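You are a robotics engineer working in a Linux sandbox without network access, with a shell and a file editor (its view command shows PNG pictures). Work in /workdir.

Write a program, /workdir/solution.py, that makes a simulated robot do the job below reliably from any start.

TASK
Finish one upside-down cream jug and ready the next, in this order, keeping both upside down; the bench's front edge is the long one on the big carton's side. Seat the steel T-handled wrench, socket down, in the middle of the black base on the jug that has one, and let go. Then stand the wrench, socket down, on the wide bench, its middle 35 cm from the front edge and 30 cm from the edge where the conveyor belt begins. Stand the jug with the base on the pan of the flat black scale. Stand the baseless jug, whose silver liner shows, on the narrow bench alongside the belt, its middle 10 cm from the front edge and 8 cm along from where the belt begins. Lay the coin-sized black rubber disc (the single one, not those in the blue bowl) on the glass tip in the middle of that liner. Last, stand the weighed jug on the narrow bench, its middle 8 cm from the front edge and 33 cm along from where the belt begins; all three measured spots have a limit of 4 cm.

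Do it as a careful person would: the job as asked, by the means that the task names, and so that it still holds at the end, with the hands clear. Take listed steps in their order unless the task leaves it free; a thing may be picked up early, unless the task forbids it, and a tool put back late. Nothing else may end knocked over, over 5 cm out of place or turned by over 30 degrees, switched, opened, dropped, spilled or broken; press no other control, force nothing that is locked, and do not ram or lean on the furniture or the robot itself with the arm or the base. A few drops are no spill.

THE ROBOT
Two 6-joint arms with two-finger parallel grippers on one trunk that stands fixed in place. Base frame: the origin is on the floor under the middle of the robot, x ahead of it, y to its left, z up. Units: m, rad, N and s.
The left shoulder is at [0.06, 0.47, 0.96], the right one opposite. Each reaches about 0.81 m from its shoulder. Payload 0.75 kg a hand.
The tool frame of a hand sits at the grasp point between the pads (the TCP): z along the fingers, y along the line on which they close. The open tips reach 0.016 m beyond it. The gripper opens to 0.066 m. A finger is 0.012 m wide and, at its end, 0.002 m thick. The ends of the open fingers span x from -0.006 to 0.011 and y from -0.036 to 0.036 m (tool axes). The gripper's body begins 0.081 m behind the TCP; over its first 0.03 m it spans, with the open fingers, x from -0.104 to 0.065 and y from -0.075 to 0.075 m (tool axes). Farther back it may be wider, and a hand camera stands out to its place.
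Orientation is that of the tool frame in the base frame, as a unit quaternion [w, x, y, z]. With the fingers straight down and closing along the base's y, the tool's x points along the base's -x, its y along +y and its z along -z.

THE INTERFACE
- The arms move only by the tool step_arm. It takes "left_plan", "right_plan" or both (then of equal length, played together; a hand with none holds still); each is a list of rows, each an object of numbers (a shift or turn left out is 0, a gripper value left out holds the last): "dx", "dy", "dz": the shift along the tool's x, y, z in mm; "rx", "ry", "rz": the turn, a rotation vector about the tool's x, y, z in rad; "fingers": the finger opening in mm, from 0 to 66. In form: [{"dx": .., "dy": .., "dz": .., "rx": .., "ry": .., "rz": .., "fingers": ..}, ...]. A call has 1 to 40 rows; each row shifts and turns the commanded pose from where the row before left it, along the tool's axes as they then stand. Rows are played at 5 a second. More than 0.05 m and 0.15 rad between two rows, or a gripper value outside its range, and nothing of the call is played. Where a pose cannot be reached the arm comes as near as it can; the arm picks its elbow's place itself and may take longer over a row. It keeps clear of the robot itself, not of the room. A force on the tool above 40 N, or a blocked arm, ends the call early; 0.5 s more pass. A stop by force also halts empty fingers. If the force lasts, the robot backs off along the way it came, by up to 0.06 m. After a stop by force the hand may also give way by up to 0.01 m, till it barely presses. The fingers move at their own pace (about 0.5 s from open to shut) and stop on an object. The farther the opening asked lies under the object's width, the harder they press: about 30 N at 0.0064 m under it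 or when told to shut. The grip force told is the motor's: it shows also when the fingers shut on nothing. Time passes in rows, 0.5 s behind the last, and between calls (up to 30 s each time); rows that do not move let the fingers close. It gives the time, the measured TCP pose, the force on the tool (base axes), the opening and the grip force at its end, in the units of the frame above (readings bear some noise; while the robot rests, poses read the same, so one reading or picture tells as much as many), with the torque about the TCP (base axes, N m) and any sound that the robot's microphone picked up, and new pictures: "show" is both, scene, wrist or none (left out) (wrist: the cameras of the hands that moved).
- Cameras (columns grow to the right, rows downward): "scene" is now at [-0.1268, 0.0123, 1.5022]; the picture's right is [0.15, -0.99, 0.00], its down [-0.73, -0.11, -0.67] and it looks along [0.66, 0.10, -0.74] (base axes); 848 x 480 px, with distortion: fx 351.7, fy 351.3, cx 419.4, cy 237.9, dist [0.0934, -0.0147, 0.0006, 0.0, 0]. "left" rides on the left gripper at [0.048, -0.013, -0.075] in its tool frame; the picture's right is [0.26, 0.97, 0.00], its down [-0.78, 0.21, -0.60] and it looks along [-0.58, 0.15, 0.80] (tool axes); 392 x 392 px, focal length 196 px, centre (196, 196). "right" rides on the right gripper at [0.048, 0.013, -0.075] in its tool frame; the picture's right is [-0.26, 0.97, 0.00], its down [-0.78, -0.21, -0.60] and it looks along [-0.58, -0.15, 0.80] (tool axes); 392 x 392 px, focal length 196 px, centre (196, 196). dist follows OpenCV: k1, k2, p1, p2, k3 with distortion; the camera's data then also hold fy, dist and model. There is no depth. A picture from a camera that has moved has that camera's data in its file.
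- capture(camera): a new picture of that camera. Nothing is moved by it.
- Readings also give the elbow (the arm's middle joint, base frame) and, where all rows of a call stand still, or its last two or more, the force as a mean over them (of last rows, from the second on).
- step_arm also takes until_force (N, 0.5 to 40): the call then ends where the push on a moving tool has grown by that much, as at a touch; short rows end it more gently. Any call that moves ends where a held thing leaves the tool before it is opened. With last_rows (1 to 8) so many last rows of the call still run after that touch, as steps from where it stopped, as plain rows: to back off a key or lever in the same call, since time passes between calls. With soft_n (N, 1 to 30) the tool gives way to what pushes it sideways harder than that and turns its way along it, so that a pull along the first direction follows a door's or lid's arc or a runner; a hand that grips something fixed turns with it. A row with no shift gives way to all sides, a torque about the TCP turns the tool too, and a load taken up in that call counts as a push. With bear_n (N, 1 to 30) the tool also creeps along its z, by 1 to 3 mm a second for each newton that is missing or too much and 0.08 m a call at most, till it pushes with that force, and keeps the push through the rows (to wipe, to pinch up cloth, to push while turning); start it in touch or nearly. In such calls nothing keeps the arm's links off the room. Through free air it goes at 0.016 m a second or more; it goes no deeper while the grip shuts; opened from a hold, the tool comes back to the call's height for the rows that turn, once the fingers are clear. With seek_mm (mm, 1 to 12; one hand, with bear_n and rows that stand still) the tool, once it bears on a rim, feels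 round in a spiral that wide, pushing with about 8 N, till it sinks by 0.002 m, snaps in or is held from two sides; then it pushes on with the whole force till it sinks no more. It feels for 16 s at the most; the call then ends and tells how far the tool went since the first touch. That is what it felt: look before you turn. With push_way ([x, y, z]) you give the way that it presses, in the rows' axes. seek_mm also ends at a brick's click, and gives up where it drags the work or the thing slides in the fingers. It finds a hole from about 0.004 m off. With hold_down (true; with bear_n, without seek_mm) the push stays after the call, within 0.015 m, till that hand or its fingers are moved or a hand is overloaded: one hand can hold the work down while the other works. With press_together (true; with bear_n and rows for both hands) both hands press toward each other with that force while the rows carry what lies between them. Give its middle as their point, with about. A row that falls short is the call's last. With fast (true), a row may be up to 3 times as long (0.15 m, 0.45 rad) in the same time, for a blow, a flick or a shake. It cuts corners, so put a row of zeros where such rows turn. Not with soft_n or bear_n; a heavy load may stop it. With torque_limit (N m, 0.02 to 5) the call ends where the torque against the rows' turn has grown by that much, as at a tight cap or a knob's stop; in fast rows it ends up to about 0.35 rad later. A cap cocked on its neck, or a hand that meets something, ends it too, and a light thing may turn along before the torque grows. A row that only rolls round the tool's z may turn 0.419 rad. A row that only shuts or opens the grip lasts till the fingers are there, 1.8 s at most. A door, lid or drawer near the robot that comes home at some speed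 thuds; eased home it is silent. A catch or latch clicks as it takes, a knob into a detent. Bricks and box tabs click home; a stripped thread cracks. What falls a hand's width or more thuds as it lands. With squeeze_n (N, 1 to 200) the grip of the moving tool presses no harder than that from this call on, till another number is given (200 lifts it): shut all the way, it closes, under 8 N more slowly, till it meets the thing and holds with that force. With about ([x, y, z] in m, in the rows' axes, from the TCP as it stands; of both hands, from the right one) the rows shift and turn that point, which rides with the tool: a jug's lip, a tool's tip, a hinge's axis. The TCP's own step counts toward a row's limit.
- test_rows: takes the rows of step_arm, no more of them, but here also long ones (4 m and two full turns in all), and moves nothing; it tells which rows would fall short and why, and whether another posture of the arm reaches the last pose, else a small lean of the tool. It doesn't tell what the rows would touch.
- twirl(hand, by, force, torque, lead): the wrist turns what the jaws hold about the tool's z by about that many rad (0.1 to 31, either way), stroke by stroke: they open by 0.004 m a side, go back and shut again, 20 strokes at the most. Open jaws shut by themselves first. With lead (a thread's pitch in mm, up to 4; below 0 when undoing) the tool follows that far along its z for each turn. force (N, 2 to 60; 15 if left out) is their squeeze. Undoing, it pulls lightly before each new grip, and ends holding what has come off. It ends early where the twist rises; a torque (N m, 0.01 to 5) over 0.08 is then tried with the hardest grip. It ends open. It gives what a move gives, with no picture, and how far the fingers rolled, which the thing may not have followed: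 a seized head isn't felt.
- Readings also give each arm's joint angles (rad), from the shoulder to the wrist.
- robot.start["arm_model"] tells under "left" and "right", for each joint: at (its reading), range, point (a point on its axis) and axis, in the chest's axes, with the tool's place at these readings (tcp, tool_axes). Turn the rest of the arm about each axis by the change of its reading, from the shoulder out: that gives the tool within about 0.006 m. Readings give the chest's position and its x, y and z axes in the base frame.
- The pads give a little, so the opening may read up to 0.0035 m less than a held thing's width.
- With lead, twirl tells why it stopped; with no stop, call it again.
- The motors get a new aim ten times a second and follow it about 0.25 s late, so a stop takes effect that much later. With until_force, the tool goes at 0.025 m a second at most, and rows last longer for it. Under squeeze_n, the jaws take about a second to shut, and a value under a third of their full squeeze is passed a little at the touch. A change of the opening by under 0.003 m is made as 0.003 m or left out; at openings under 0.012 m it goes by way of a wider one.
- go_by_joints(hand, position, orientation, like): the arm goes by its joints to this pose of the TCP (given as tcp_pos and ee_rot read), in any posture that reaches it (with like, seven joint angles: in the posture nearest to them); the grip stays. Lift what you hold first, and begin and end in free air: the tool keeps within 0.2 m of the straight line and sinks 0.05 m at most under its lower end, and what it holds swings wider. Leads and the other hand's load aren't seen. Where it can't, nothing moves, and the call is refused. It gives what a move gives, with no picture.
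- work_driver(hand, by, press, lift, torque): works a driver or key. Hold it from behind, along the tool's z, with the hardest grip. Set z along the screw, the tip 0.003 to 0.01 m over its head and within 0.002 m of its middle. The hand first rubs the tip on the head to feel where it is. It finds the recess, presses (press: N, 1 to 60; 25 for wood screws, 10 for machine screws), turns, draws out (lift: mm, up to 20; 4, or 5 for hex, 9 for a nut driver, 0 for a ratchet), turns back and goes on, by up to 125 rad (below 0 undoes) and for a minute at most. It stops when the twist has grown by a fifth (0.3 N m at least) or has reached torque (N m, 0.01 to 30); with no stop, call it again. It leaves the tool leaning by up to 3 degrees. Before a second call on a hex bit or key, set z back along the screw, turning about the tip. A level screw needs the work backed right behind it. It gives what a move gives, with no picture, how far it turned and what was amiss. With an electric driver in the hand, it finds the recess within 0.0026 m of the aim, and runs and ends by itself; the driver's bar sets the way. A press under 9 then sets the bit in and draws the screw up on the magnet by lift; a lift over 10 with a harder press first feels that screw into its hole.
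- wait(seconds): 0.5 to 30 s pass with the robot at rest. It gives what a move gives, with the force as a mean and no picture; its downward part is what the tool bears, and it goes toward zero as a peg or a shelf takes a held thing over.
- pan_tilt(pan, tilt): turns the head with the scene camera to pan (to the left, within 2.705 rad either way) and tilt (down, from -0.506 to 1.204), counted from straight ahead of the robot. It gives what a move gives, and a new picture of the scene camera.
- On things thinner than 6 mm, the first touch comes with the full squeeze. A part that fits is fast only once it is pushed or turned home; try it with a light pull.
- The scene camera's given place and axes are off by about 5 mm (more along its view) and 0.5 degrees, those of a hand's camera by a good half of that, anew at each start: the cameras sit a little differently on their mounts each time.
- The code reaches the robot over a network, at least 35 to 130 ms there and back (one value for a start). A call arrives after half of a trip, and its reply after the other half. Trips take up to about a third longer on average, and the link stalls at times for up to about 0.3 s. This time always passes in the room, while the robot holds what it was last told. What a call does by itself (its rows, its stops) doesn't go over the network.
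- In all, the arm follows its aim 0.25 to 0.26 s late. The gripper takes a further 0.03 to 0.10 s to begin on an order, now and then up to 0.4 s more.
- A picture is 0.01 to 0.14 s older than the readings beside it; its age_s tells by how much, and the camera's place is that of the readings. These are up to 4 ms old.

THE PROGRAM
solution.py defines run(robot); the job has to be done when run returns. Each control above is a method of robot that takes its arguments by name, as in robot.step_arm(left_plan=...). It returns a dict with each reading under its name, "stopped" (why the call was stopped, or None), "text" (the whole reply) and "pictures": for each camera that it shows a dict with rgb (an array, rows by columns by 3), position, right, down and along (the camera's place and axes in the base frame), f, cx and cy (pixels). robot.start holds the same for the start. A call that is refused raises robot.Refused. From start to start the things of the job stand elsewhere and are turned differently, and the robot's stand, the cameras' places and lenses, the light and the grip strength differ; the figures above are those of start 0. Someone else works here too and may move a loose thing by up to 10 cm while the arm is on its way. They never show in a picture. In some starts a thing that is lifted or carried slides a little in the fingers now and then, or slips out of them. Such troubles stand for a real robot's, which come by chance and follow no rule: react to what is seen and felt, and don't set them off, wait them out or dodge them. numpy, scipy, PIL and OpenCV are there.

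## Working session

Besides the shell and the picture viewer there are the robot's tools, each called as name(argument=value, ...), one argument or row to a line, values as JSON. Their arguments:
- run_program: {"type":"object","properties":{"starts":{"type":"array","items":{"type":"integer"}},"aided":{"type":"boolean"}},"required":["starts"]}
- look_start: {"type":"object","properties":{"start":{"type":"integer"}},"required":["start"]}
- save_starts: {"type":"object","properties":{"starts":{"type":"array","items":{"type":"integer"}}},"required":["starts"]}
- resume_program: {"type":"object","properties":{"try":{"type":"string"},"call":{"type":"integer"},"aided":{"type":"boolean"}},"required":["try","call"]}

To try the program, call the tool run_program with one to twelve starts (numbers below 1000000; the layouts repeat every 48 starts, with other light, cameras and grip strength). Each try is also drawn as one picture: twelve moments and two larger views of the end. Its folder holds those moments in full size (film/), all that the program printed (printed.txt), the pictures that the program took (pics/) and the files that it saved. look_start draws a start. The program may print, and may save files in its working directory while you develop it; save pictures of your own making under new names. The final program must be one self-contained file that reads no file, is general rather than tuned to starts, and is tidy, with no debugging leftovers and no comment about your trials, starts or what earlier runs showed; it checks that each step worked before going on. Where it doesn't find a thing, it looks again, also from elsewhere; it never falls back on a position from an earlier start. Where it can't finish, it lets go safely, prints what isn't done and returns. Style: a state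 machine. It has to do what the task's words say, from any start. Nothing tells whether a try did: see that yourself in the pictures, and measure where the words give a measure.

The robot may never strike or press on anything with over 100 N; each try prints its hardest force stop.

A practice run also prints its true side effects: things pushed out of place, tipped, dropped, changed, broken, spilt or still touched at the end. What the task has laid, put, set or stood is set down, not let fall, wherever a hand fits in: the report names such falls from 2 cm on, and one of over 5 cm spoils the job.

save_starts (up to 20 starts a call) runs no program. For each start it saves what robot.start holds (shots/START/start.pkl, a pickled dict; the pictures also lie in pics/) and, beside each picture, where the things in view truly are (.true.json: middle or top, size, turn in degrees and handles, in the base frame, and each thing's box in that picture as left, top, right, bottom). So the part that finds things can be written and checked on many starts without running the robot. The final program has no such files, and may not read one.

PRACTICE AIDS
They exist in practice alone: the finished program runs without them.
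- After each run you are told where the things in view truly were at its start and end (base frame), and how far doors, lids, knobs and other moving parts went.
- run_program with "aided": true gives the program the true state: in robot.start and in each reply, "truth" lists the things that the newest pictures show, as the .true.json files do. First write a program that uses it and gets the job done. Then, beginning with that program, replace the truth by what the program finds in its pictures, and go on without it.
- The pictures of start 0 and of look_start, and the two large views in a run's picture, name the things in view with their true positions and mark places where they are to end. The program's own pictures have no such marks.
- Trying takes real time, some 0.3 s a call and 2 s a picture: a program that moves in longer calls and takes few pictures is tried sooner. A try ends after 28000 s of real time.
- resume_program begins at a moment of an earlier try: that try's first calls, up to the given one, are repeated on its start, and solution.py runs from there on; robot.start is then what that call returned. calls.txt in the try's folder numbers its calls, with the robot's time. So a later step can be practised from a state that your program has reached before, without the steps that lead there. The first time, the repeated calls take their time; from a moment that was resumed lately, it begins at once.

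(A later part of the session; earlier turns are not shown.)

```bash
cd /workdir && wc -l src/*.py && cat src/p0*.py src/p1*.py
```

```text
  101 src/p0_head.py
  384 src/p1_shapes.py
  240 src/p2_vision.py
  361 src/p3_arm.py
   65 src/p4_holds.py
  375 src/p5_cell.py
  306 src/p6_job.py
 1832 total
"""Finishes one upside-down jug and readies the next, as a state machine.

The head camera finds the bench and the things. A hand's own camera then measures each thing
against the fingers before it is taken, and every step is checked before the next one begins.
"""
from contextlib import suppress
from copy import copy
from itertools import combinations, groupby, product
from typing import NamedTuple

import cv2
import numpy as np
from scipy.spatial.transform import Rotation

# ---------------------------------------------------------------- geometry

AHEAD, LEFT, UP = np.eye(3)


class Trouble(Exception):
    """A step did not work; the state machine looks again and retries."""


class Refusal(Trouble):
    """The robot did not take a call, and nothing has moved."""


class Overload(Trouble):
    """A move was stopped by force."""


def unit(v):
    return v / np.maximum(np.linalg.norm(v, axis=-1, keepdims=True), 1e-12)


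def length(v):
    return np.linalg.norm(v, axis=-1)


def wrap(angle, period=2 * np.pi):
    return (angle + period / 2) % period - period / 2


def turn(vector):
    return cv2.Rodrigues(np.asarray(vector, float))[0]


def turn_of(R):
    return Rotation.from_matrix(R).as_rotvec()


def heading(angle):
    return np.stack([np.cos(angle), np.sin(angle), np.zeros_like(angle, float)], -1)


def bearing(v):
    return np.arctan2(v[1], v[0])


def grid(*axes):
    return np.stack(np.meshgrid(*axes, indexing="ij"), -1).reshape(-1, len(axes))


class Pose(NamedTuple):
    p: np.ndarray
    R: np.ndarray

    def __matmul__(self, other):
        return Pose(self.p + self.R @ other.p, self.R @ other.R)

    def inverse(self):
        return Pose(-self.R.T @ self.p, self.R.T)

    def put(self, points):
        return points @ self.R.T + self.p

    def local(self, points):
        return (points - self.p) @ self.R

    def shifted(self, by):
        return Pose(self.p + by, self.R)

    def turned(self, by, about):
        R = turn(by)
        return Pose(about + R @ (self.p - about), R @ self.R)

    def yaw(self):
        return bearing(self.R[:, 0])

    def tilt(self):
        """The turn that has taken the z axis away from the vertical."""
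        return unit(np.cross(UP, self.R[:, 2])) * np.arccos(np.clip(self.R[2, 2], -1, 1))


def upright(p, yaw=0.0):
    return Pose(np.array(p, float), turn(yaw * UP))


def fingers_down(p, yaw, lean):
    """Fingers down, leaning forward toward the heading yaw and closing across it; the camera is behind."""
    return Pose(np.array(p, float), turn(yaw * UP) @ turn((np.pi - lean) * LEFT))


# ---------------------------------------------------------------- the things' shapes
# An outline is a table of rows: point, tangent, outward direction, and how the logarithms of red,
# green and blue change on the way out.

CREAM, BRIGHT, DARK, ANY = (-1.2, 0.0, 0.9), (-0.6, -0.4, 0.0), (0.3, 0.7, 0.0), (0.0, 0.0, 0.0)
ON_GREEN, LIT_CREAM = (-0.6, 1.0, 0.0), (-1.1, 0.0, 0.3)
NO_OUTLINE = np.zeros((0, 12))


def rows_of(points, tangents, outward, contrast):
    return np.hstack([np.broadcast_to(part, (len(points), np.shape(part)[-1]))
                      for part in (points, tangents, outward, contrast)])


def circle(radius, z, count, contrast):
    out = heading(np.linspace(0, 2 * np.pi, count, endpoint=False))
    return rows_of(radius * out + z * UP, np.cross(UP, out), out, contrast)


def segment(a, b, outward, count, contrast):
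    return rows_of(np.linspace(a, b, count), unit(np.subtract(b, a)), outward, contrast)


def rectangle(middle, half_x, half_y, rounding, count, contrast):
    sides = [(s * AHEAD, half_x, LEFT * (half_y - rounding)) for s in (1, -1)]
    sides += [(s * LEFT, half_y, AHEAD * (half_x - rounding)) for s in (1, -1)]
    return np.vstack([segment(middle + out * half - span, middle + out * half + span, out, count, contrast)
                      for out, half, span in sides])


def flanks(z, radius, eye, contrast):
    """The two side lines of an upright body of revolution, as seen from the eye."""
    slope = np.gradient(radius, z)
    cosine = (radius + slope * (eye[2] - z)) / length(eye[:2])
    keep = np.tile(np.abs(cosine) < 0.97, 2)
    half = np.arccos(np.clip(cosine, -1, 1))
    out = heading(bearing(eye) + np.r_[half, -half])
    points = np.tile(radius, 2)[:, None] * out + np.tile(z, 2)[:, None] * UP
    normal = out - np.tile(slope, 2)[:, None] * UP
    return rows_of(points, unit(np.cross(normal, eye - points)), normal, contrast)[keep]


def tube(path, half_width, half_depth, eye, contrast):
    """The two side lines of a bar whose path lies in the x-z plane; its width lies along y."""
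    along = unit(np.gradient(path, axis=0))
    across, out = np.cross(along, LEFT), unit(np.cross(along, eye - path))
    wide, deep = half_width * out[:, 1:2], half_depth * (out * across).sum(1, keepdims=True)
    reach = (half_width * wide * LEFT + half_depth * deep * across) / np.hypot(wide, deep)
    return np.vstack([rows_of(path + s * reach, along, s * out, contrast) for s in (1, -1)])


def egg(middle, half_axes, eye, count, contrast):
    """The outline of an ellipsoid."""
    sight = (eye - middle) / half_axes
    first, angles = unit(np.cross(sight, [0.6, 0.8, 0.0])), np.linspace(0, 2 * np.pi, count, endpoint=False)[:, None]
    out = np.cos(angles) * first + np.sin(angles) * np.cross(unit(sight), first)
    points = sight / (sight @ sight) + out * np.sqrt(max(1 - 1 / (sight @ sight), 0))
    return rows_of(middle + points * half_axes, unit(np.cross(sight, out) * half_axes), unit(points / half_axes), contrast)


def cylinder_gap(points, radius, low, high):
    side, end = length(points[..., :2]) - radius, np.maximum(points[..., 2] - high, low - points[..., 2])
    return np.where((side > 0) & (end > 0), np.hypot(side, end), np.maximum(side, end))


class Shape:
    """A thing in its own frame: the origin is under its axis, on what it stands on."""

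    top = 0.0                  # height of the part that is seen best
    symmetry = 2 * np.pi       # the turn after which it looks the same
    middle = np.zeros(3)       # the point that is put on a measured spot
    least_share = 0.45         # of its outline in view that must lie on edges of the picture
    least_count = 35           # of such points

    def flare(self, eye):
        """By how much a thin bright rim seems wider on each side."""
        return 0.002 * min(length(eye - self.top * UP), 0.4)

    def dense(self, count, eye):
        """The number of points on a line: more of them from close by, where only a part is in view."""
        return int(count * np.clip(0.3 / length(eye - self.top * UP), 1, 2.5))

    def round_outline(self, eye):
        return NO_OUTLINE

    def turning_outline(self, eye):
        return NO_OUTLINE

    def hulls(self, eye):
        """Sets of points whose hulls together cover it."""
        return [self.round_outline(eye)[:, :3], self.turning_outline(eye)[:, :3]]

    def gap(self, points):
        """Distance to the surface, below zero inside."""
        return np.ones(points.shape[:-1])

    def room(self, points):
        """The same, for keeping clear of it."""
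        return self.gap(points)

    def has_colour(self, view, pose):
        return True

    def gripped(self, width, across):
        """Its shape between fingers that close along across."""
        return self

    def outline(self, eye, round_part=True, turning_part=True):
        """The rows that the thing does not hide itself."""
        rows = np.vstack([self.round_outline(eye) if round_part else NO_OUTLINE,
                          self.turning_outline(eye) if turning_part else NO_OUTLINE])
        steps = np.minimum(length(eye - rows[:, :3]), 0.25)[:, None] * np.linspace(0.1, 1, 36) ** 2
        sight = rows[:, None, :3] + unit(eye - rows[:, :3])[:, None] * steps[..., None]
        return rows[self.gap(sight).min(1, initial=1) > -0.0006]


class Jug(Shape):
    """Upside down, with its handle toward x and its spout opposite."""

    top = 0.242
    middle = 0.0125 * AHEAD    # halfway between the axis and the middle with the handle counted in
    RIM, BORE = 0.0762, 0.074
    HEIGHTS = np.array([0.02, 0.06, 0.11, 0.16, 0.20, 0.242])
    RADII = np.array([0.0485, 0.0603, 0.0713, 0.0756, 0.0773, 0.0777])
    HANDLE = np.array([[0.086, 0, 0.197], [0.100, 0, 0.190], [0.111, 0, 0.170], [0.118, 0, 0.140], [0.122, 0, 0.110],
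                       [0.120, 0, 0.080], [0.113, 0, 0.051], [0.104, 0, 0.037], [0.082, 0, 0.035]])
    HANDLE_SIZE = np.array([0.0114, 0.0057])
    SPOUT = np.array([[-0.050, 0, 0.028], [-0.060, 0, 0.015]])
    SPOUT_SIZE = 0.017

    def radius(self, z):
        return np.interp(z, self.HEIGHTS, self.RADII)

    def round_outline(self, eye):
        z = np.linspace(0.03, 0.232, 22)
        wall = np.interp(length(eye[:2]), [0.07, 0.12], [0.0, 0.0013])    # from the side, the wall shows past the rim
        rim = circle(self.RIM + wall + self.flare(eye), self.top, self.dense(60, eye), LIT_CREAM)
        return np.vstack([flanks(z, self.radius(z), eye, CREAM), rim[rim[:, 6:9] @ eye < self.RIM]])

    def handle(self, eye):
        path = np.vstack([np.linspace(a, b, 3, endpoint=False) for a, b in zip(self.HANDLE, self.HANDLE[1:])])
        return tube(path, *self.HANDLE_SIZE, eye, CREAM)

    def spout(self, eye):
        end = egg(self.SPOUT[1], self.SPOUT_SIZE, eye, 20, CREAM)
        return np.vstack([tube(np.linspace(*self.SPOUT, 5), self.SPOUT_SIZE, self.SPOUT_SIZE, eye, CREAM),
                          end[end[:, 6:9] @ unit(self.SPOUT[1] - self.SPOUT[0]) > 0.15]])

    def turning_outline(self, eye):
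        """Handle and spout, less what runs along the body's outline; before the body they are cream on cream."""
        rows = np.vstack([self.handle(eye), self.spout(eye)])
        sight = rows[:, None, :3] + unit(eye - rows[:, :3])[:, None] * np.linspace(-0.2, 0.25, 46)[:, None]
        passes = Jug.gap(self, sight).min(1)
        rows[passes < 0, 9:] = ANY
        return rows[np.abs(passes) > 0.006]

    def hulls(self, eye):
        return [part(eye)[:, :3] for part in (self.round_outline, self.handle, self.spout)]

    def gap(self, points):
        return cylinder_gap(points, self.radius(points[..., 2]) - 0.0005, 0.0, self.top)

    def room(self, points):
        return np.minimum(self.gap(points), length(points[..., None, :] - self.HANDLE).min(-1) - 0.015)

    def skin(self):
        rings = [circle(radius, z, 20, ANY)[:, :3] for radius, z in zip(self.RADII, self.HEIGHTS)]
        return np.vstack(rings + [self.HANDLE + 0.008 * AHEAD])

    def darkness(self, view, pose):
        """How much darker the top's middle is than the body."""
        eye = pose.local(view.pose.p)
        body = circle(0.0755, self.top, 40, ANY)[:, :3]
        if length(eye[:2]) > 0.2:
            body = 0.077 * heading(bearing(eye) + np.linspace(-0.8, 0.8, 15)) + 0.2 * UP
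        return view.colour(pose.put(body))[0] - view.colour(pose.put(circle(0.052, self.top, 40, ANY)[:, :3]))[0]


class BasedJug(Jug):
    SEAT, LIP = 0.244, 0.0095  # the height of the floor in the base's middle, and of the ring over it
    RING, RECESS, CROWN = 0.061, 0.0371, 0.2532
    LUG_HALF, LUG_TOP = 0.0019, 0.2522

    def round_outline(self, eye):
        return np.vstack([super().round_outline(eye), circle(self.RECESS, self.CROWN, self.dense(32, eye), ANY),
                          circle(self.BORE - self.flare(eye), self.top, self.dense(70, eye), DARK)])

    def turning_outline(self, eye):
        lugs = [segment(0.029 * out + side, 0.0352 * out + side, side - self.LUG_TOP * UP, 5, BRIGHT)
                for out in heading(np.arange(4) * np.pi / 2)
                for side in np.outer([1, -1], self.LUG_HALF * np.cross(UP, out)) + self.LUG_TOP * UP]
        return np.vstack([super().turning_outline(eye), *lugs[:8 * (length(eye - self.top * UP) < 0.3)]])

    def gap(self, points):
        return np.minimum(super().gap(points), cylinder_gap(points, self.RING, 0.2, self.CROWN - 0.001))

    def has_colour(self, view, pose):
        return self.darkness(view, pose) > 0.4


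class BaselessJug(Jug):
    SEAT, LIP = 0.223, 0.007   # the height of the liner's dome, and of the glass tip over it
    LINER = np.array([0.0633, 0.0633, 0.0445])

    def round_outline(self, eye):
        bore = circle(self.BORE - self.flare(eye), self.top, self.dense(40, eye), DARK)
        return np.vstack([super().round_outline(eye), bore])

    def liner(self, eye):
        """The dome's outline, as far as it shows through the opening."""
        rows = egg((self.SEAT - self.LINER[2]) * UP, self.LINER, eye, self.dense(36, eye), ANY)
        opening = rows[:, :3] + (eye - rows[:, :3]) * (self.top - rows[:, 2:3]) / (eye[2] - rows[:, 2:3])
        return rows[(length(opening[:, :2]) < self.BORE - 0.004) & (rows[:, 2] > 0.185)]

    def outline(self, eye, round_part=True, turning_part=True):
        near = round_part and length(eye - self.top * UP) < 0.35
        return np.vstack([super().outline(eye, round_part, turning_part), self.liner(eye) if near else NO_OUTLINE])

    def has_colour(self, view, pose):
        return self.darkness(view, pose) < 0.9


class Wrench(Shape):
    """Socket down, with its rod along x."""

    top = 0.06
    symmetry = np.pi
    leanings = [0.07, 0.16, 0.27]    # beside its seat
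    OUTER, INNER, RIM_HEIGHT = 0.035, 0.0323, 0.0604
    ROD_HEIGHT, ROD_HALF, ROD_RADIUS, TAPE_RADIUS = 0.0663, 0.11, 0.0048, 0.0061

    def round_outline(self, eye):
        count, z = self.dense(40, eye), np.linspace(0.006, 0.05, self.dense(8, eye))
        return np.vstack([circle(self.OUTER + self.flare(eye), self.RIM_HEIGHT, count, BRIGHT),
                          circle(self.INNER - self.flare(eye), self.RIM_HEIGHT, count, DARK),
                          flanks(z, np.full(len(z), self.OUTER), eye, ANY), circle(self.OUTER, 0.0, count, ANY)])

    def rod(self, count):
        return np.linspace(-1, 1, count)[:, None] * (self.ROD_HALF - 0.004) * AHEAD + self.ROD_HEIGHT * UP

    def turning_outline(self, eye):
        rod = self.rod(self.dense(36, eye))
        radius = np.where(np.abs(rod[:, :1]) < 0.024, self.TAPE_RADIUS, self.ROD_RADIUS)
        return tube(rod, radius, radius, eye, ANY)

    def hulls(self, eye):
        rod = self.rod(23)[:, None] + np.roll(circle(self.ROD_RADIUS, 0.0, 8, ANY)[:, :3], 1, 1)
        return [self.round_outline(eye)[:, :3], rod.reshape(-1, 3)]

    def gap(self, points):
        on_rod = np.clip(points[..., :1], -self.ROD_HALF, self.ROD_HALF) * AHEAD + self.ROD_HEIGHT * UP
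        return np.minimum(cylinder_gap(points, self.OUTER, 0.0, self.top), length(points - on_rod) - self.ROD_RADIUS)

    def skin(self):
        return np.vstack([self.rod(11)] + [circle(self.OUTER, z, 12, ANY)[:, :3] for z in (0.0, self.top)])


class WrenchedJug(BasedJug):
    """With the wrench on it, at a pose in the jug's frame."""

    def __init__(self, pose):
        self.wrench, self.pose = Wrench(), pose

    def on_top(self, rows):
        return rows_of(self.pose.put(rows[:, :3]), rows[:, 3:6] @ self.pose.R.T, rows[:, 6:9] @ self.pose.R.T, rows[:, 9:])

    def round_outline(self, eye):
        return np.vstack([super().round_outline(eye), self.on_top(self.wrench.round_outline(self.pose.local(eye)))])

    def turning_outline(self, eye):
        return np.vstack([super().turning_outline(eye), self.on_top(self.wrench.turning_outline(self.pose.local(eye)))])

    def gap(self, points):
        return np.minimum(super().gap(points), self.wrench.gap(self.pose.local(points)))

    def has_colour(self, view, pose):
        return True


class Disc(Shape):
    top = 0.002
    symmetry = 0.0
    least_share, least_count = 0.7, 12
    leanings = [0.45]          # beside its seat
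    RADIUS, EDGE, KNOB, HEIGHT = 0.0145, 0.0012, 0.0059, 0.0073

    def __init__(self, squash=np.eye(3)):
        self.squash = squash

    def gripped(self, width, across):
        return Disc(np.eye(3) - max(1 - (width + 0.0005) / (2 * self.RADIUS), 0) * np.outer(across, across))

    def round_outline(self, eye):
        rim = circle(self.RADIUS - self.flare(eye), 0.0, self.dense(32, eye), DARK)
        facing, close = rim[:, 6:9] @ unit(eye * [1, 1, 0]), length(eye) < 0.21
        rim[facing < 0, 2] = self.EDGE
        rim[(facing > 0.4) & close, 9:] = ANY    # on the liner, its darker mirror image lies on this side
        knob = circle(self.KNOB, self.HEIGHT, 20, np.negative(DARK))
        rows = np.vstack([rim, knob[(knob[:, 6:9] @ eye > 0) & close]])
        rows[:, :3], rows[:, 3:6] = rows[:, :3] @ self.squash, rows[:, 3:6] @ self.squash
        return rows

    def skin(self):
        return circle(self.RADIUS, 0.0, 6, ANY)[:, :3]

    def has_colour(self, view, pose):
        """Black and not green, with brighter things all round it."""
        own = view.colour(pose.put(np.vstack([circle(r, self.top, 16, ANY)[:, :3] for r in (0.005, 0.01)])))
        around = view.colours(pose.put(np.vstack([circle(r, 0.0, 24, ANY)[:, :3] for r in (0.021, 0.03)])))
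        return len(around) > 15 and np.mean(around[:, 1] > own[1] + 0.3) > 0.75 and own[1] - own[0] < 0.25


class Stack(Shape):
    """The tall pile of spare bases, which the hands must keep off."""

    top = 0.19
    symmetry = 0.0
    RADIUS = 0.072

    def round_outline(self, eye):
        rim = circle(self.RADIUS, self.top, 40, DARK)
        return np.vstack([flanks(np.linspace(0.01, 0.18, 20), np.full(20, self.RADIUS), eye, DARK),
                          rim[rim[:, 6:9] @ eye < self.RADIUS], circle(self.RADIUS, 0.0, 40, DARK)])

    def gap(self, points):
        return cylinder_gap(points, self.RADIUS, 0.0, self.top)


class Scale(Shape):
    """Its display lies toward -y."""

    top = 0.018
    middle = np.array([0.0, 0.018, 0.0])
    HALF = np.array([0.085, 0.11])
    DISPLAY = np.array([0.016, -0.087, 0.019, 0.0135])

    def turning_outline(self, eye):
        return np.vstack([rectangle(self.top * UP, *self.HALF, 0.015, 20, ON_GREEN),
                          rectangle(np.r_[self.DISPLAY[:2], self.top], *self.DISPLAY[2:], 0.003, 4, BRIGHT)])

    def room(self, points):
        return np.max(np.abs(points) - [*self.HALF, self.top], -1)


class Bench(Shape):
    """The origin is where the front edge meets the line at which the belt begins; x points inward."""

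    least_share = 0.4
    WHITE, GREY = (1.0, -0.3, 0.0), (-0.9, 1.0, 0.0)

    def turning_outline(self, eye):
        return np.vstack([segment((0.012, -0.5, 0), (0.012, 0.5, 0), -AHEAD, 50, self.WHITE),
                          segment((0.0, -0.5, 0), (0.0, 0.5, 0), -AHEAD, 25, BRIGHT),
                          segment((0.42, 0.0, 0), (0.9, 0.0, 0), LEFT, 35, self.GREY),
                          segment((0.42, -0.016, 0), (0.9, -0.016, 0), -LEFT, 35, self.GREY),
                          segment((0.346, -0.2, 0), (0.346, -0.01, 0), -AHEAD, 12, BRIGHT),
                          segment((0.391, -0.2, 0), (0.391, -0.025, 0), AHEAD, 12, BRIGHT)])


class Fingers(Shape):
    """In the tool's frame. The y of a point on a finger is counted from its pad."""

    EDGES = np.array([[[0.0, -0.2, 18.1], [-20.7, 5.5, -37.5]],
                      [[7.9, 0.8, 17.9], [12.2, 10.4, -3.5]],
                      [[5.8, 0.2, 15.6], [2.2, 0.1, 15.4]]]) / 1000
    BLADE = np.array([[8, -0.5, 16], [0, -0.5, 16], [8, 2.5, 16], [0, 2.5, 16], [15.5, 17, -18], [13, 2, -18],
                      [-25, 6, -48], [-25, 30, -48], [15, 25, -40], [15, 4, -40]]) / 1000
    KNUCKLE = np.array([[x, y, z] for x, z in ((-22, -50), (-22, -70), (20, -32), (27, -42), (27, -70))
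                        for y in (4, 60)]) / 1000

    def __init__(self, opening):
        self.opening = opening

    def both(self, points):
        return [(points + self.opening / 2 * LEFT) * [1, side, 1] for side in (1, -1)]

    def turning_outline(self, eye):
        return np.vstack([segment(*edge, out, count, DARK) for edges, side in zip(self.both(self.EDGES), (1, -1))
                          for edge, out, count in zip(edges, (-side * LEFT, side * LEFT + UP, UP), (30, 16, 6))])

    def hulls(self, eye):
        return self.both(self.BLADE) + self.both(self.KNUCKLE)
```

```bash
cd /workdir && cat src/p3*.py
```

```text
# ---------------------------------------------------------------- the arms

SIDE = {"left": 1, "right": -1}
UPPER_ARM, UPPER_BEND, FOREARM, HAND = 0.30585, 0.196, 0.3, 0.1997
LIMITS = np.array([[-3.054, 3.054], [-1.815, 1.221], [0.035, 3.106], [-3.054, 3.054], [-1.832, 2.199], [-3.054, 3.054]])
WIDE_OPEN = 0.066
HIGH = 1.1                     # of the TCP, for travelling over the things


def rot_y(angle):
    c, s = np.cos(angle), np.sin(angle)
    return np.array([[c, 0, s], [0, 1, 0], [-s, 0, c]])


def rot_z(angle):
    c, s = np.cos(angle), np.sin(angle)
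    return np.array([[c, -s, 0], [s, c, 0], [0, 0, 1]])


class Chain:
    """The kinematics of one arm."""

    def __init__(self, hand):
        self.shoulder = np.array([0.06, 0.47 * SIDE[hand], 0.96])
        self.mirror = np.where([1, 0, 0, 1, 0, 1], -SIDE[hand], 1.0)

    def links(self, q):
        """The elbow, the wrist and the tool's pose."""
        swivel, shoulder, elbow, roll, bend, spin = q * self.mirror
        elbow_at = self.shoulder + UPPER_ARM * (rot_z(swivel) @ rot_y(shoulder + UPPER_BEND))[:, 2]
        forearm = rot_z(swivel) @ rot_y(shoulder + elbow)
        wrist_at = elbow_at + FOREARM * forearm[:, 2]
        R = forearm @ rot_z(roll) @ rot_y(bend) @ rot_z(spin)
        return elbow_at, wrist_at, Pose(wrist_at + HAND * R[:, 2], R)

    def forward(self, q):
        return self.links(q)[2]

    def stretch(self, q):
        return length(self.links(q)[1] - self.shoulder)

    def inverse(self, pose, near=None):
        """Joint angles with the elbow up, or None beyond reach; near picks the wrist's posture."""
        wrist = pose.p - HAND * pose.R[:, 2] - self.shoulder
        d = length(wrist)
        if not 0.12 < d < UPPER_ARM + FOREARM - 0.002:
            return None
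        swivel, slope = bearing(wrist), np.arctan2(length(wrist[:2]), wrist[2])
        shoulder = slope - np.arccos((UPPER_ARM ** 2 + d * d - FOREARM ** 2) / (2 * UPPER_ARM * d)) - UPPER_BEND
        pitch = slope + np.arccos((FOREARM ** 2 + d * d - UPPER_ARM ** 2) / (2 * FOREARM * d))
        M = (rot_z(swivel) @ rot_y(pitch)).T @ pose.R
        roll, bend, spin = bearing(M[:, 2]), np.arccos(np.clip(M[2, 2], -1, 1)), np.arctan2(M[2, 1], -M[2, 0])
        ways = np.array([[swivel, shoulder, pitch - shoulder, roll, bend, spin],
                         [swivel, shoulder, pitch - shoulder, wrap(roll + np.pi), -bend, wrap(spin + np.pi)]]) * self.mirror
        if near is None:
            return min(ways, key=lambda q: abs(q[3]))
        ways[:, 3::2] = near[3::2] + wrap(ways[:, 3::2] - near[3::2])
        return min(ways, key=lambda q: np.abs(q - near).sum())


def margin(q):
    return -1.0 if q is None else min((q - LIMITS[:, 0]).min(), (LIMITS[:, 1] - q).min())


def eased(duration):
    t = np.linspace(0, 1, int(duration * 7.5) + 3)[1:]
    return t * t * (3 - 2 * t)


class Link:
    """The robot and its latest readings."""

    def __init__(self, robot):
        self.robot = robot
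        self.now = dict(robot.start)

    def call(self, name, **arguments):
        try:
            reply = getattr(self.robot, name)(**arguments)
        except self.robot.Refused as refusal:
            raise Refusal(f"{name} was refused: {refusal}") from refusal
        self.now.update(reply)
        return reply


class Arm(Chain):
    """Moves one arm so that the tool, not only its command, follows a path.

    Each joint trails its command by a dead band of friction. The band's middle is learnt from the
    readings, and the command leads the joint by half the band. The tool's true axes differ from the
    read ones by a skew, which is learnt from how upright things look to the hand's camera."""

    BODY = np.vstack([grid([-0.028, 0.028], np.linspace(-0.075, 0.075, 7), [-0.081, -0.112]),
                      grid([-0.104, -0.065], [-0.022, 0.022], [-0.095, -0.125]),
                      grid([0.062], [-0.026, 0.026], [-0.065, -0.095]),
                      grid([-0.03, 0.03], [-0.025, 0.025], [-0.15, -0.2])])

    def __init__(self, link, hand):
        super().__init__(hand)
        self.link, self.hand = link, hand
        self.aim = self.read_pose()
        self.sag = np.zeros(6)
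        self.skew = np.eye(3)
        self.mount = None
        self.offset = np.zeros(3)  # where this hand finds things, less where the head finds them
        self.load = None           # what it holds

    def read(self, name):
        return self.link.now[f"{self.hand}_{name}"]

    def read_pose(self):
        w, x, y, z = self.read("ee_rot")
        return Pose(np.array(self.read("tcp_pos"), float), Rotation.from_quat([x, y, z, w]).as_matrix())

    def joints(self):
        """The joint angles, which the tool's pose tells more finely than their own readings."""
        q = np.delete(np.array(self.read("joint angles"), float), 2)
        finer = self.inverse(self.read_pose(), q)
        return finer if finer is not None and np.abs(finer - q).max() < 0.006 else q

    def width(self):
        return self.read("gripper_width")

    def holds(self):
        return bool(self.load) and self.width() > 0.4 * self.load.width

    def is_laden(self):
        return bool(self.load) and not isinstance(self.load.shape, Disc)

    def is_taxed(self, q):
        """Whether the friction of shoulder and elbow passes for a hard push if one lifts while the other sinks."""
        return self.stretch(q) > (0.51 if self.is_laden() else 0.575)

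    def tool(self, q=None):
        pose = self.read_pose() if q is None else self.forward(q)
        return Pose(pose.p, pose.R @ self.skew)

    def solve(self, tool, near=None):
        return self.inverse(Pose(tool.p, tool.R @ self.skew.T), near)

    def strain(self, tool):
        """How awkward a pose is: near a joint's limit, at full stretch or with a straight wrist."""
        q = self.solve(tool)
        if margin(q) < 0.06:
            return np.inf
        stretch = self.stretch(q)
        return (4 * max(0.3 - margin(q), 0) + 30 * max(stretch - 0.52, 0) + 200 * max(stretch - 0.58, 0)
                + 4 * max(0.35 - abs(q[4]), 0) * (0.5 + abs(q[3])) + 40 * max(0.2 - abs(q[4]), 0)
                + 0.3 * q[3] ** 2 + 0.05 * q[5] ** 2)

    def level(self, thing):
        """Corrects the skew by a thing that is known to be upright, and gives that thing's corrected pose."""
        tool = self.tool()
        skew = turn_of(self.read_pose().R.T @ turn(-thing.tilt()) @ tool.R)
        self.skew = turn(skew * min(1.0, 0.14 / max(length(skew), 1e-6)))
        return self.tool() @ tool.inverse() @ thing

    def body(self, q):
        """Points on the hand and the forearm."""
        elbow, wrist, _ = self.links(q)
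        forearm = np.linspace(elbow, wrist, 7) - 0.035 * UP
        return np.vstack([self.tool(q).put(self.BODY), forearm])

    def friction(self, q):
        """Middle and half width of each joint's dead band."""
        _, wrist, tool = self.links(q)
        reach = length(((tool.p + wrist) / 2 - self.shoulder)[:2])
        middle = self.sag + np.array([0, -0.0067 + 0.0295 * reach, 0, 0, 0, 0])
        if self.is_laden():
            middle += length((tool.p - self.shoulder)[:2]) * np.array([0, 0.03, 0.006, 0, 0, 0])
        return middle, np.array([0.002, 0.002 + 0.039 * reach, 0.0055, 0.0025, 0.004, 0.003])

    def lag(self):
        q = self.joints()
        commanded = self.inverse(self.aim, q)
        return self.friction(q)[0] if commanded is None else np.clip(q - commanded, -0.08, 0.08)

    def call(self, name, **arguments):
        reply = self.link.call(name, **arguments)
        if reply["stopped"]:
            self.aim = self.read_pose()
            kind = Overload if "force" in reply["stopped"] else Trouble
            raise kind(f"the {self.hand} arm was stopped: {reply['stopped']}")
        return reply

    def send(self, poses, fingers=None, rest=0, **options):
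        rows = []
        for pose in poses:
            step = self.aim.inverse() @ pose
            spin = turn_of(step.R)
            parts = int(max(length(step.p) / 0.045, length(spin) / 0.14)) + 1
            for k in range(parts):
                shift = turn(spin * k / parts).T @ step.p * 1000 / parts
                rows.append(dict(zip(("dx", "dy", "dz", "rx", "ry", "rz"), np.r_[shift, spin / parts].tolist())))
            self.aim = pose
        rows += [{"dx": 0.0} for _ in range(rest)]
        if fingers is not None:
            rows[0]["fingers"] = float(fingers * 1000)
        for first in range(0, len(rows), 40):
            reply = self.call("step_arm", **{self.hand + "_plan": rows[first:first + 40]}, **options)
            if "out of reach" in reply["text"]:
                self.aim = self.read_pose()
                self.by_joints(self.joints())
                raise Trouble(f"the {self.hand} arm fell short")
        return reply

    def by_joints(self, q):
        q = q - self.friction(q)[0]
        pose = self.forward(q)
        self.call("go_by_joints", hand=self.hand, position=pose.p.tolist(), like=np.insert(q, 2, 0.0).tolist(),
                  orientation=np.roll(Rotation.from_matrix(pose.R).as_quat(), 1).tolist())
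        self.aim = pose

    def relax(self):
        """Puts the command in the middle of the dead bands, so that the arm stays put when the fingers move."""
        q = self.joints()
        self.send([self.forward(q - self.friction(q)[0])])

    def follow(self, path, **options):
        """Plays a path, and resumes it after a stop that the joints' friction may have caused."""
        for _ in range(3):
            try:
                return self.play(self.stairs(path), **options)
            except Overload:
                q = self.joints()
                if not self.is_taxed(q) or (self.load and not self.holds()):
                    raise
                path = path[np.argmin(length(np.array(path) - q)):]
                path = self.swung(q, path[0], 0.08) + path[1:]
        return self.play(self.stairs(path), **options)

    def stairs(self, path):
        """The path with a taxed shoulder and elbow taking turns where they would work against each other."""
        points, rows = np.array([self.joints(), *path]), []
        steps = np.diff(points, axis=0)[:, 1:3] * [0.6, 0.35]
        rise = 0.02 if self.load and isinstance(self.load.shape, Jug) else 0.04
        for opposed, part in groupby(range(len(path)), lambda k: steps[k].prod() < 0 and self.is_taxed(path[k])):
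            part = list(part)
            if not opposed:
                rows += [path[k] for k in part]
                continue
            climbed = np.r_[0, np.cumsum(np.abs(steps[part]).min(1))]
            marks = np.linspace(0, climbed[-1], int(climbed[-1] / rise) + 2)
            corners = np.column_stack([np.interp(marks, climbed, joint) for joint in points[part[0]:part[-1] + 2].T])
            for a, b in zip(corners, corners[1:]):
                top = (a + b) / 2
                lifted = top[1:3] - np.minimum(a, b)[1:3]
                top += [0, *-lifted, 0, lifted.sum() * np.cos(top[3]), 0]
                rows += self.swung(a, top, 0.08) + self.swung(top, b, 0.08)
        return rows

    def play(self, path, **options):
        """Plays a list of joint angles, one a row. A taxed shoulder or elbow that rests leans the other's way."""
        before, lag = self.joints(), self.lag()
        q, way, poses = before, np.zeros(6), []
        for goal in path:
            moving = np.abs(goal - q) > 0.0015
            way, q = np.where(moving, np.sign(goal - q), way), np.where(moving, goal, q)
            if moving[1] != moving[2] and self.is_taxed(goal):
                way[1:3] = way[1:3] @ moving[1:3] * np.where(moving[1:3], 1, 0.8)
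            middle, half = self.friction(goal)
            lag = np.where(way == 0, lag, middle - way * half)
            poses.append(self.forward(goal - lag))
        reply = self.send(poses, **options)
        lag, (middle, half) = self.lag(), self.friction(path[-1])
        slid = (self.joints() - before) * way > 0.004
        self.sag += 0.7 * (np.where(slid, lag + way * half, np.clip(middle, lag - half, lag + half)) - middle)
        return reply

    def swing(self, path, **options):
        """Follows a path in free air. Rows cannot take the wrist through its straight posture; the joints can."""
        for bent, part in groupby(range(len(path)), lambda k: abs(path[k][4]) > 0.17):
            part = list(part)
            if not bent:
                with suppress(Refusal):
                    self.by_joints(path[min(part[-1] + 1, len(path) - 1)])
                    continue
            self.follow([path[k] for k in part], **options)

    def straight(self, q, tools, speed):
        """Joint angles from q along straight lines through the tool poses, or None."""
        poses = [self.tool(q), *tools]
        legs = [(a, b.p - a.p, turn_of(a.R.T @ b.R)) for a, b in zip(poses, poses[1:])]
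        ends = np.cumsum([max(length(shift), length(spin) / 5, 1e-4) / speed for _, shift, spin in legs])
        path = []
        for s in np.interp(eased(ends[-1]) * ends[-1], np.r_[0, ends], np.arange(len(legs) + 1)):
            k = min(int(s), len(legs) - 1)
            start, shift, spin = legs[k]
            before, q = q, self.solve(Pose(start.p + shift * (s - k), start.R @ turn(spin * (s - k))), q)
            if margin(q) < 0.01 or np.abs(q - before).max() > 0.5:
                return None
            path.append(q)
        return path

    def swung(self, q, goal, speed):
        """Joint angles from q to the goal's, each joint going evenly."""
        duration = np.max(np.abs(goal - q) * [0.5, 0.5, 0.4, 0.2, 0.25, 0.2]) / speed
        return [q + (goal - q) * s for s in eased(duration)]

    def move(self, *tools, speed=0.12, **options):
        path = self.straight(self.joints(), tools, speed)
        if path is None:
            raise Trouble(f"the {self.hand} arm cannot reach {np.round(tools[-1].p, 2)}")
        return self.follow(path, **options)

    def rise(self, height):
        self.move(self.tool().shifted(height * UP), speed=0.05)

    def inch(self, shift):
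        """Shifts the tool finely: sideways by swivel and wrist and, while it is true sideways, down by the shoulder.

        The joints move in jerks, so each step goes by the readings. It ends where the tool is held up."""
        goal, used = self.read_pose().p + shift, [0, 1, 4]
        for _ in range(40):
            q, lag, miss = self.joints(), self.lag(), goal - self.read_pose().p
            levers = np.array([self.forward(q + 1e-4 * e).p - self.forward(q).p for e in np.eye(6)[used]]) / 1e-4
            need, (middle, half) = np.zeros(6), self.friction(q)
            need[used] = np.linalg.solve(levers.T, miss)
            wanted = np.abs(need[used]) * length(levers) > 0.0005
            wanted[1] = shift[2] < 0 and miss[2] < -0.001 and middle[1] - lag[1] < half[1] + 0.014
            if length(miss[:2]) < 0.0007 and not wanted[1]:
                return
            wanted[1] &= length(miss[:2]) < 0.001
            way = np.sign(need) * np.isin(range(6), np.compress(wanted, used))
            lead = np.maximum(way * (middle - lag), 0.6 * half) + np.clip(0.6 * np.abs(need), 0.001, 0.005)
            slack = np.clip(middle - lag, -0.4 * half, 0.4 * half)
            slack[1] = np.clip(middle[1] - lag[1], -0.4 * half[1], half[1] + 0.02)
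            self.send([self.forward(q - middle + np.where(way == 0, slack, way * lead))])

    def settle(self, tool, within):
        for _ in range(4):
            miss = self.tool().inverse() @ tool
            if length(miss.p) < within and length(turn_of(miss.R)) < 10 * within:
                break
            self.move(tool, speed=0.04)

    def touch_down(self, press, most):
        """Sinks in small steps till the tool stays behind its command by press more than it did in the air."""
        start, least = self.aim.p[2], np.inf
        self.move(self.tool().shifted(-0.003 * UP), speed=0.02)
        while start - self.aim.p[2] < most + press + 0.03:
            behind = self.read_pose().p[2] - self.aim.p[2]
            least = min(least, behind)
            if behind - least > press or self.read("wrist_force")[2] > 18:
                return True
            self.send([self.aim.shifted(-0.003 * UP)])
        return False

    def grip(self, opening, force=200):
        self.send([], fingers=opening, rest=6, squeeze_n=force)
        return self.width()

    def picture(self):
        return self.send([], rest=1, show="wrist")["pictures"].get(self.hand) or \
            self.link.call("capture", camera=self.hand)["pictures"][self.hand]

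    def look(self):
        picture, tool = self.picture(), self.tool()
        return View(picture, tool @ self.mount).without((Fingers(self.width()), tool))
```

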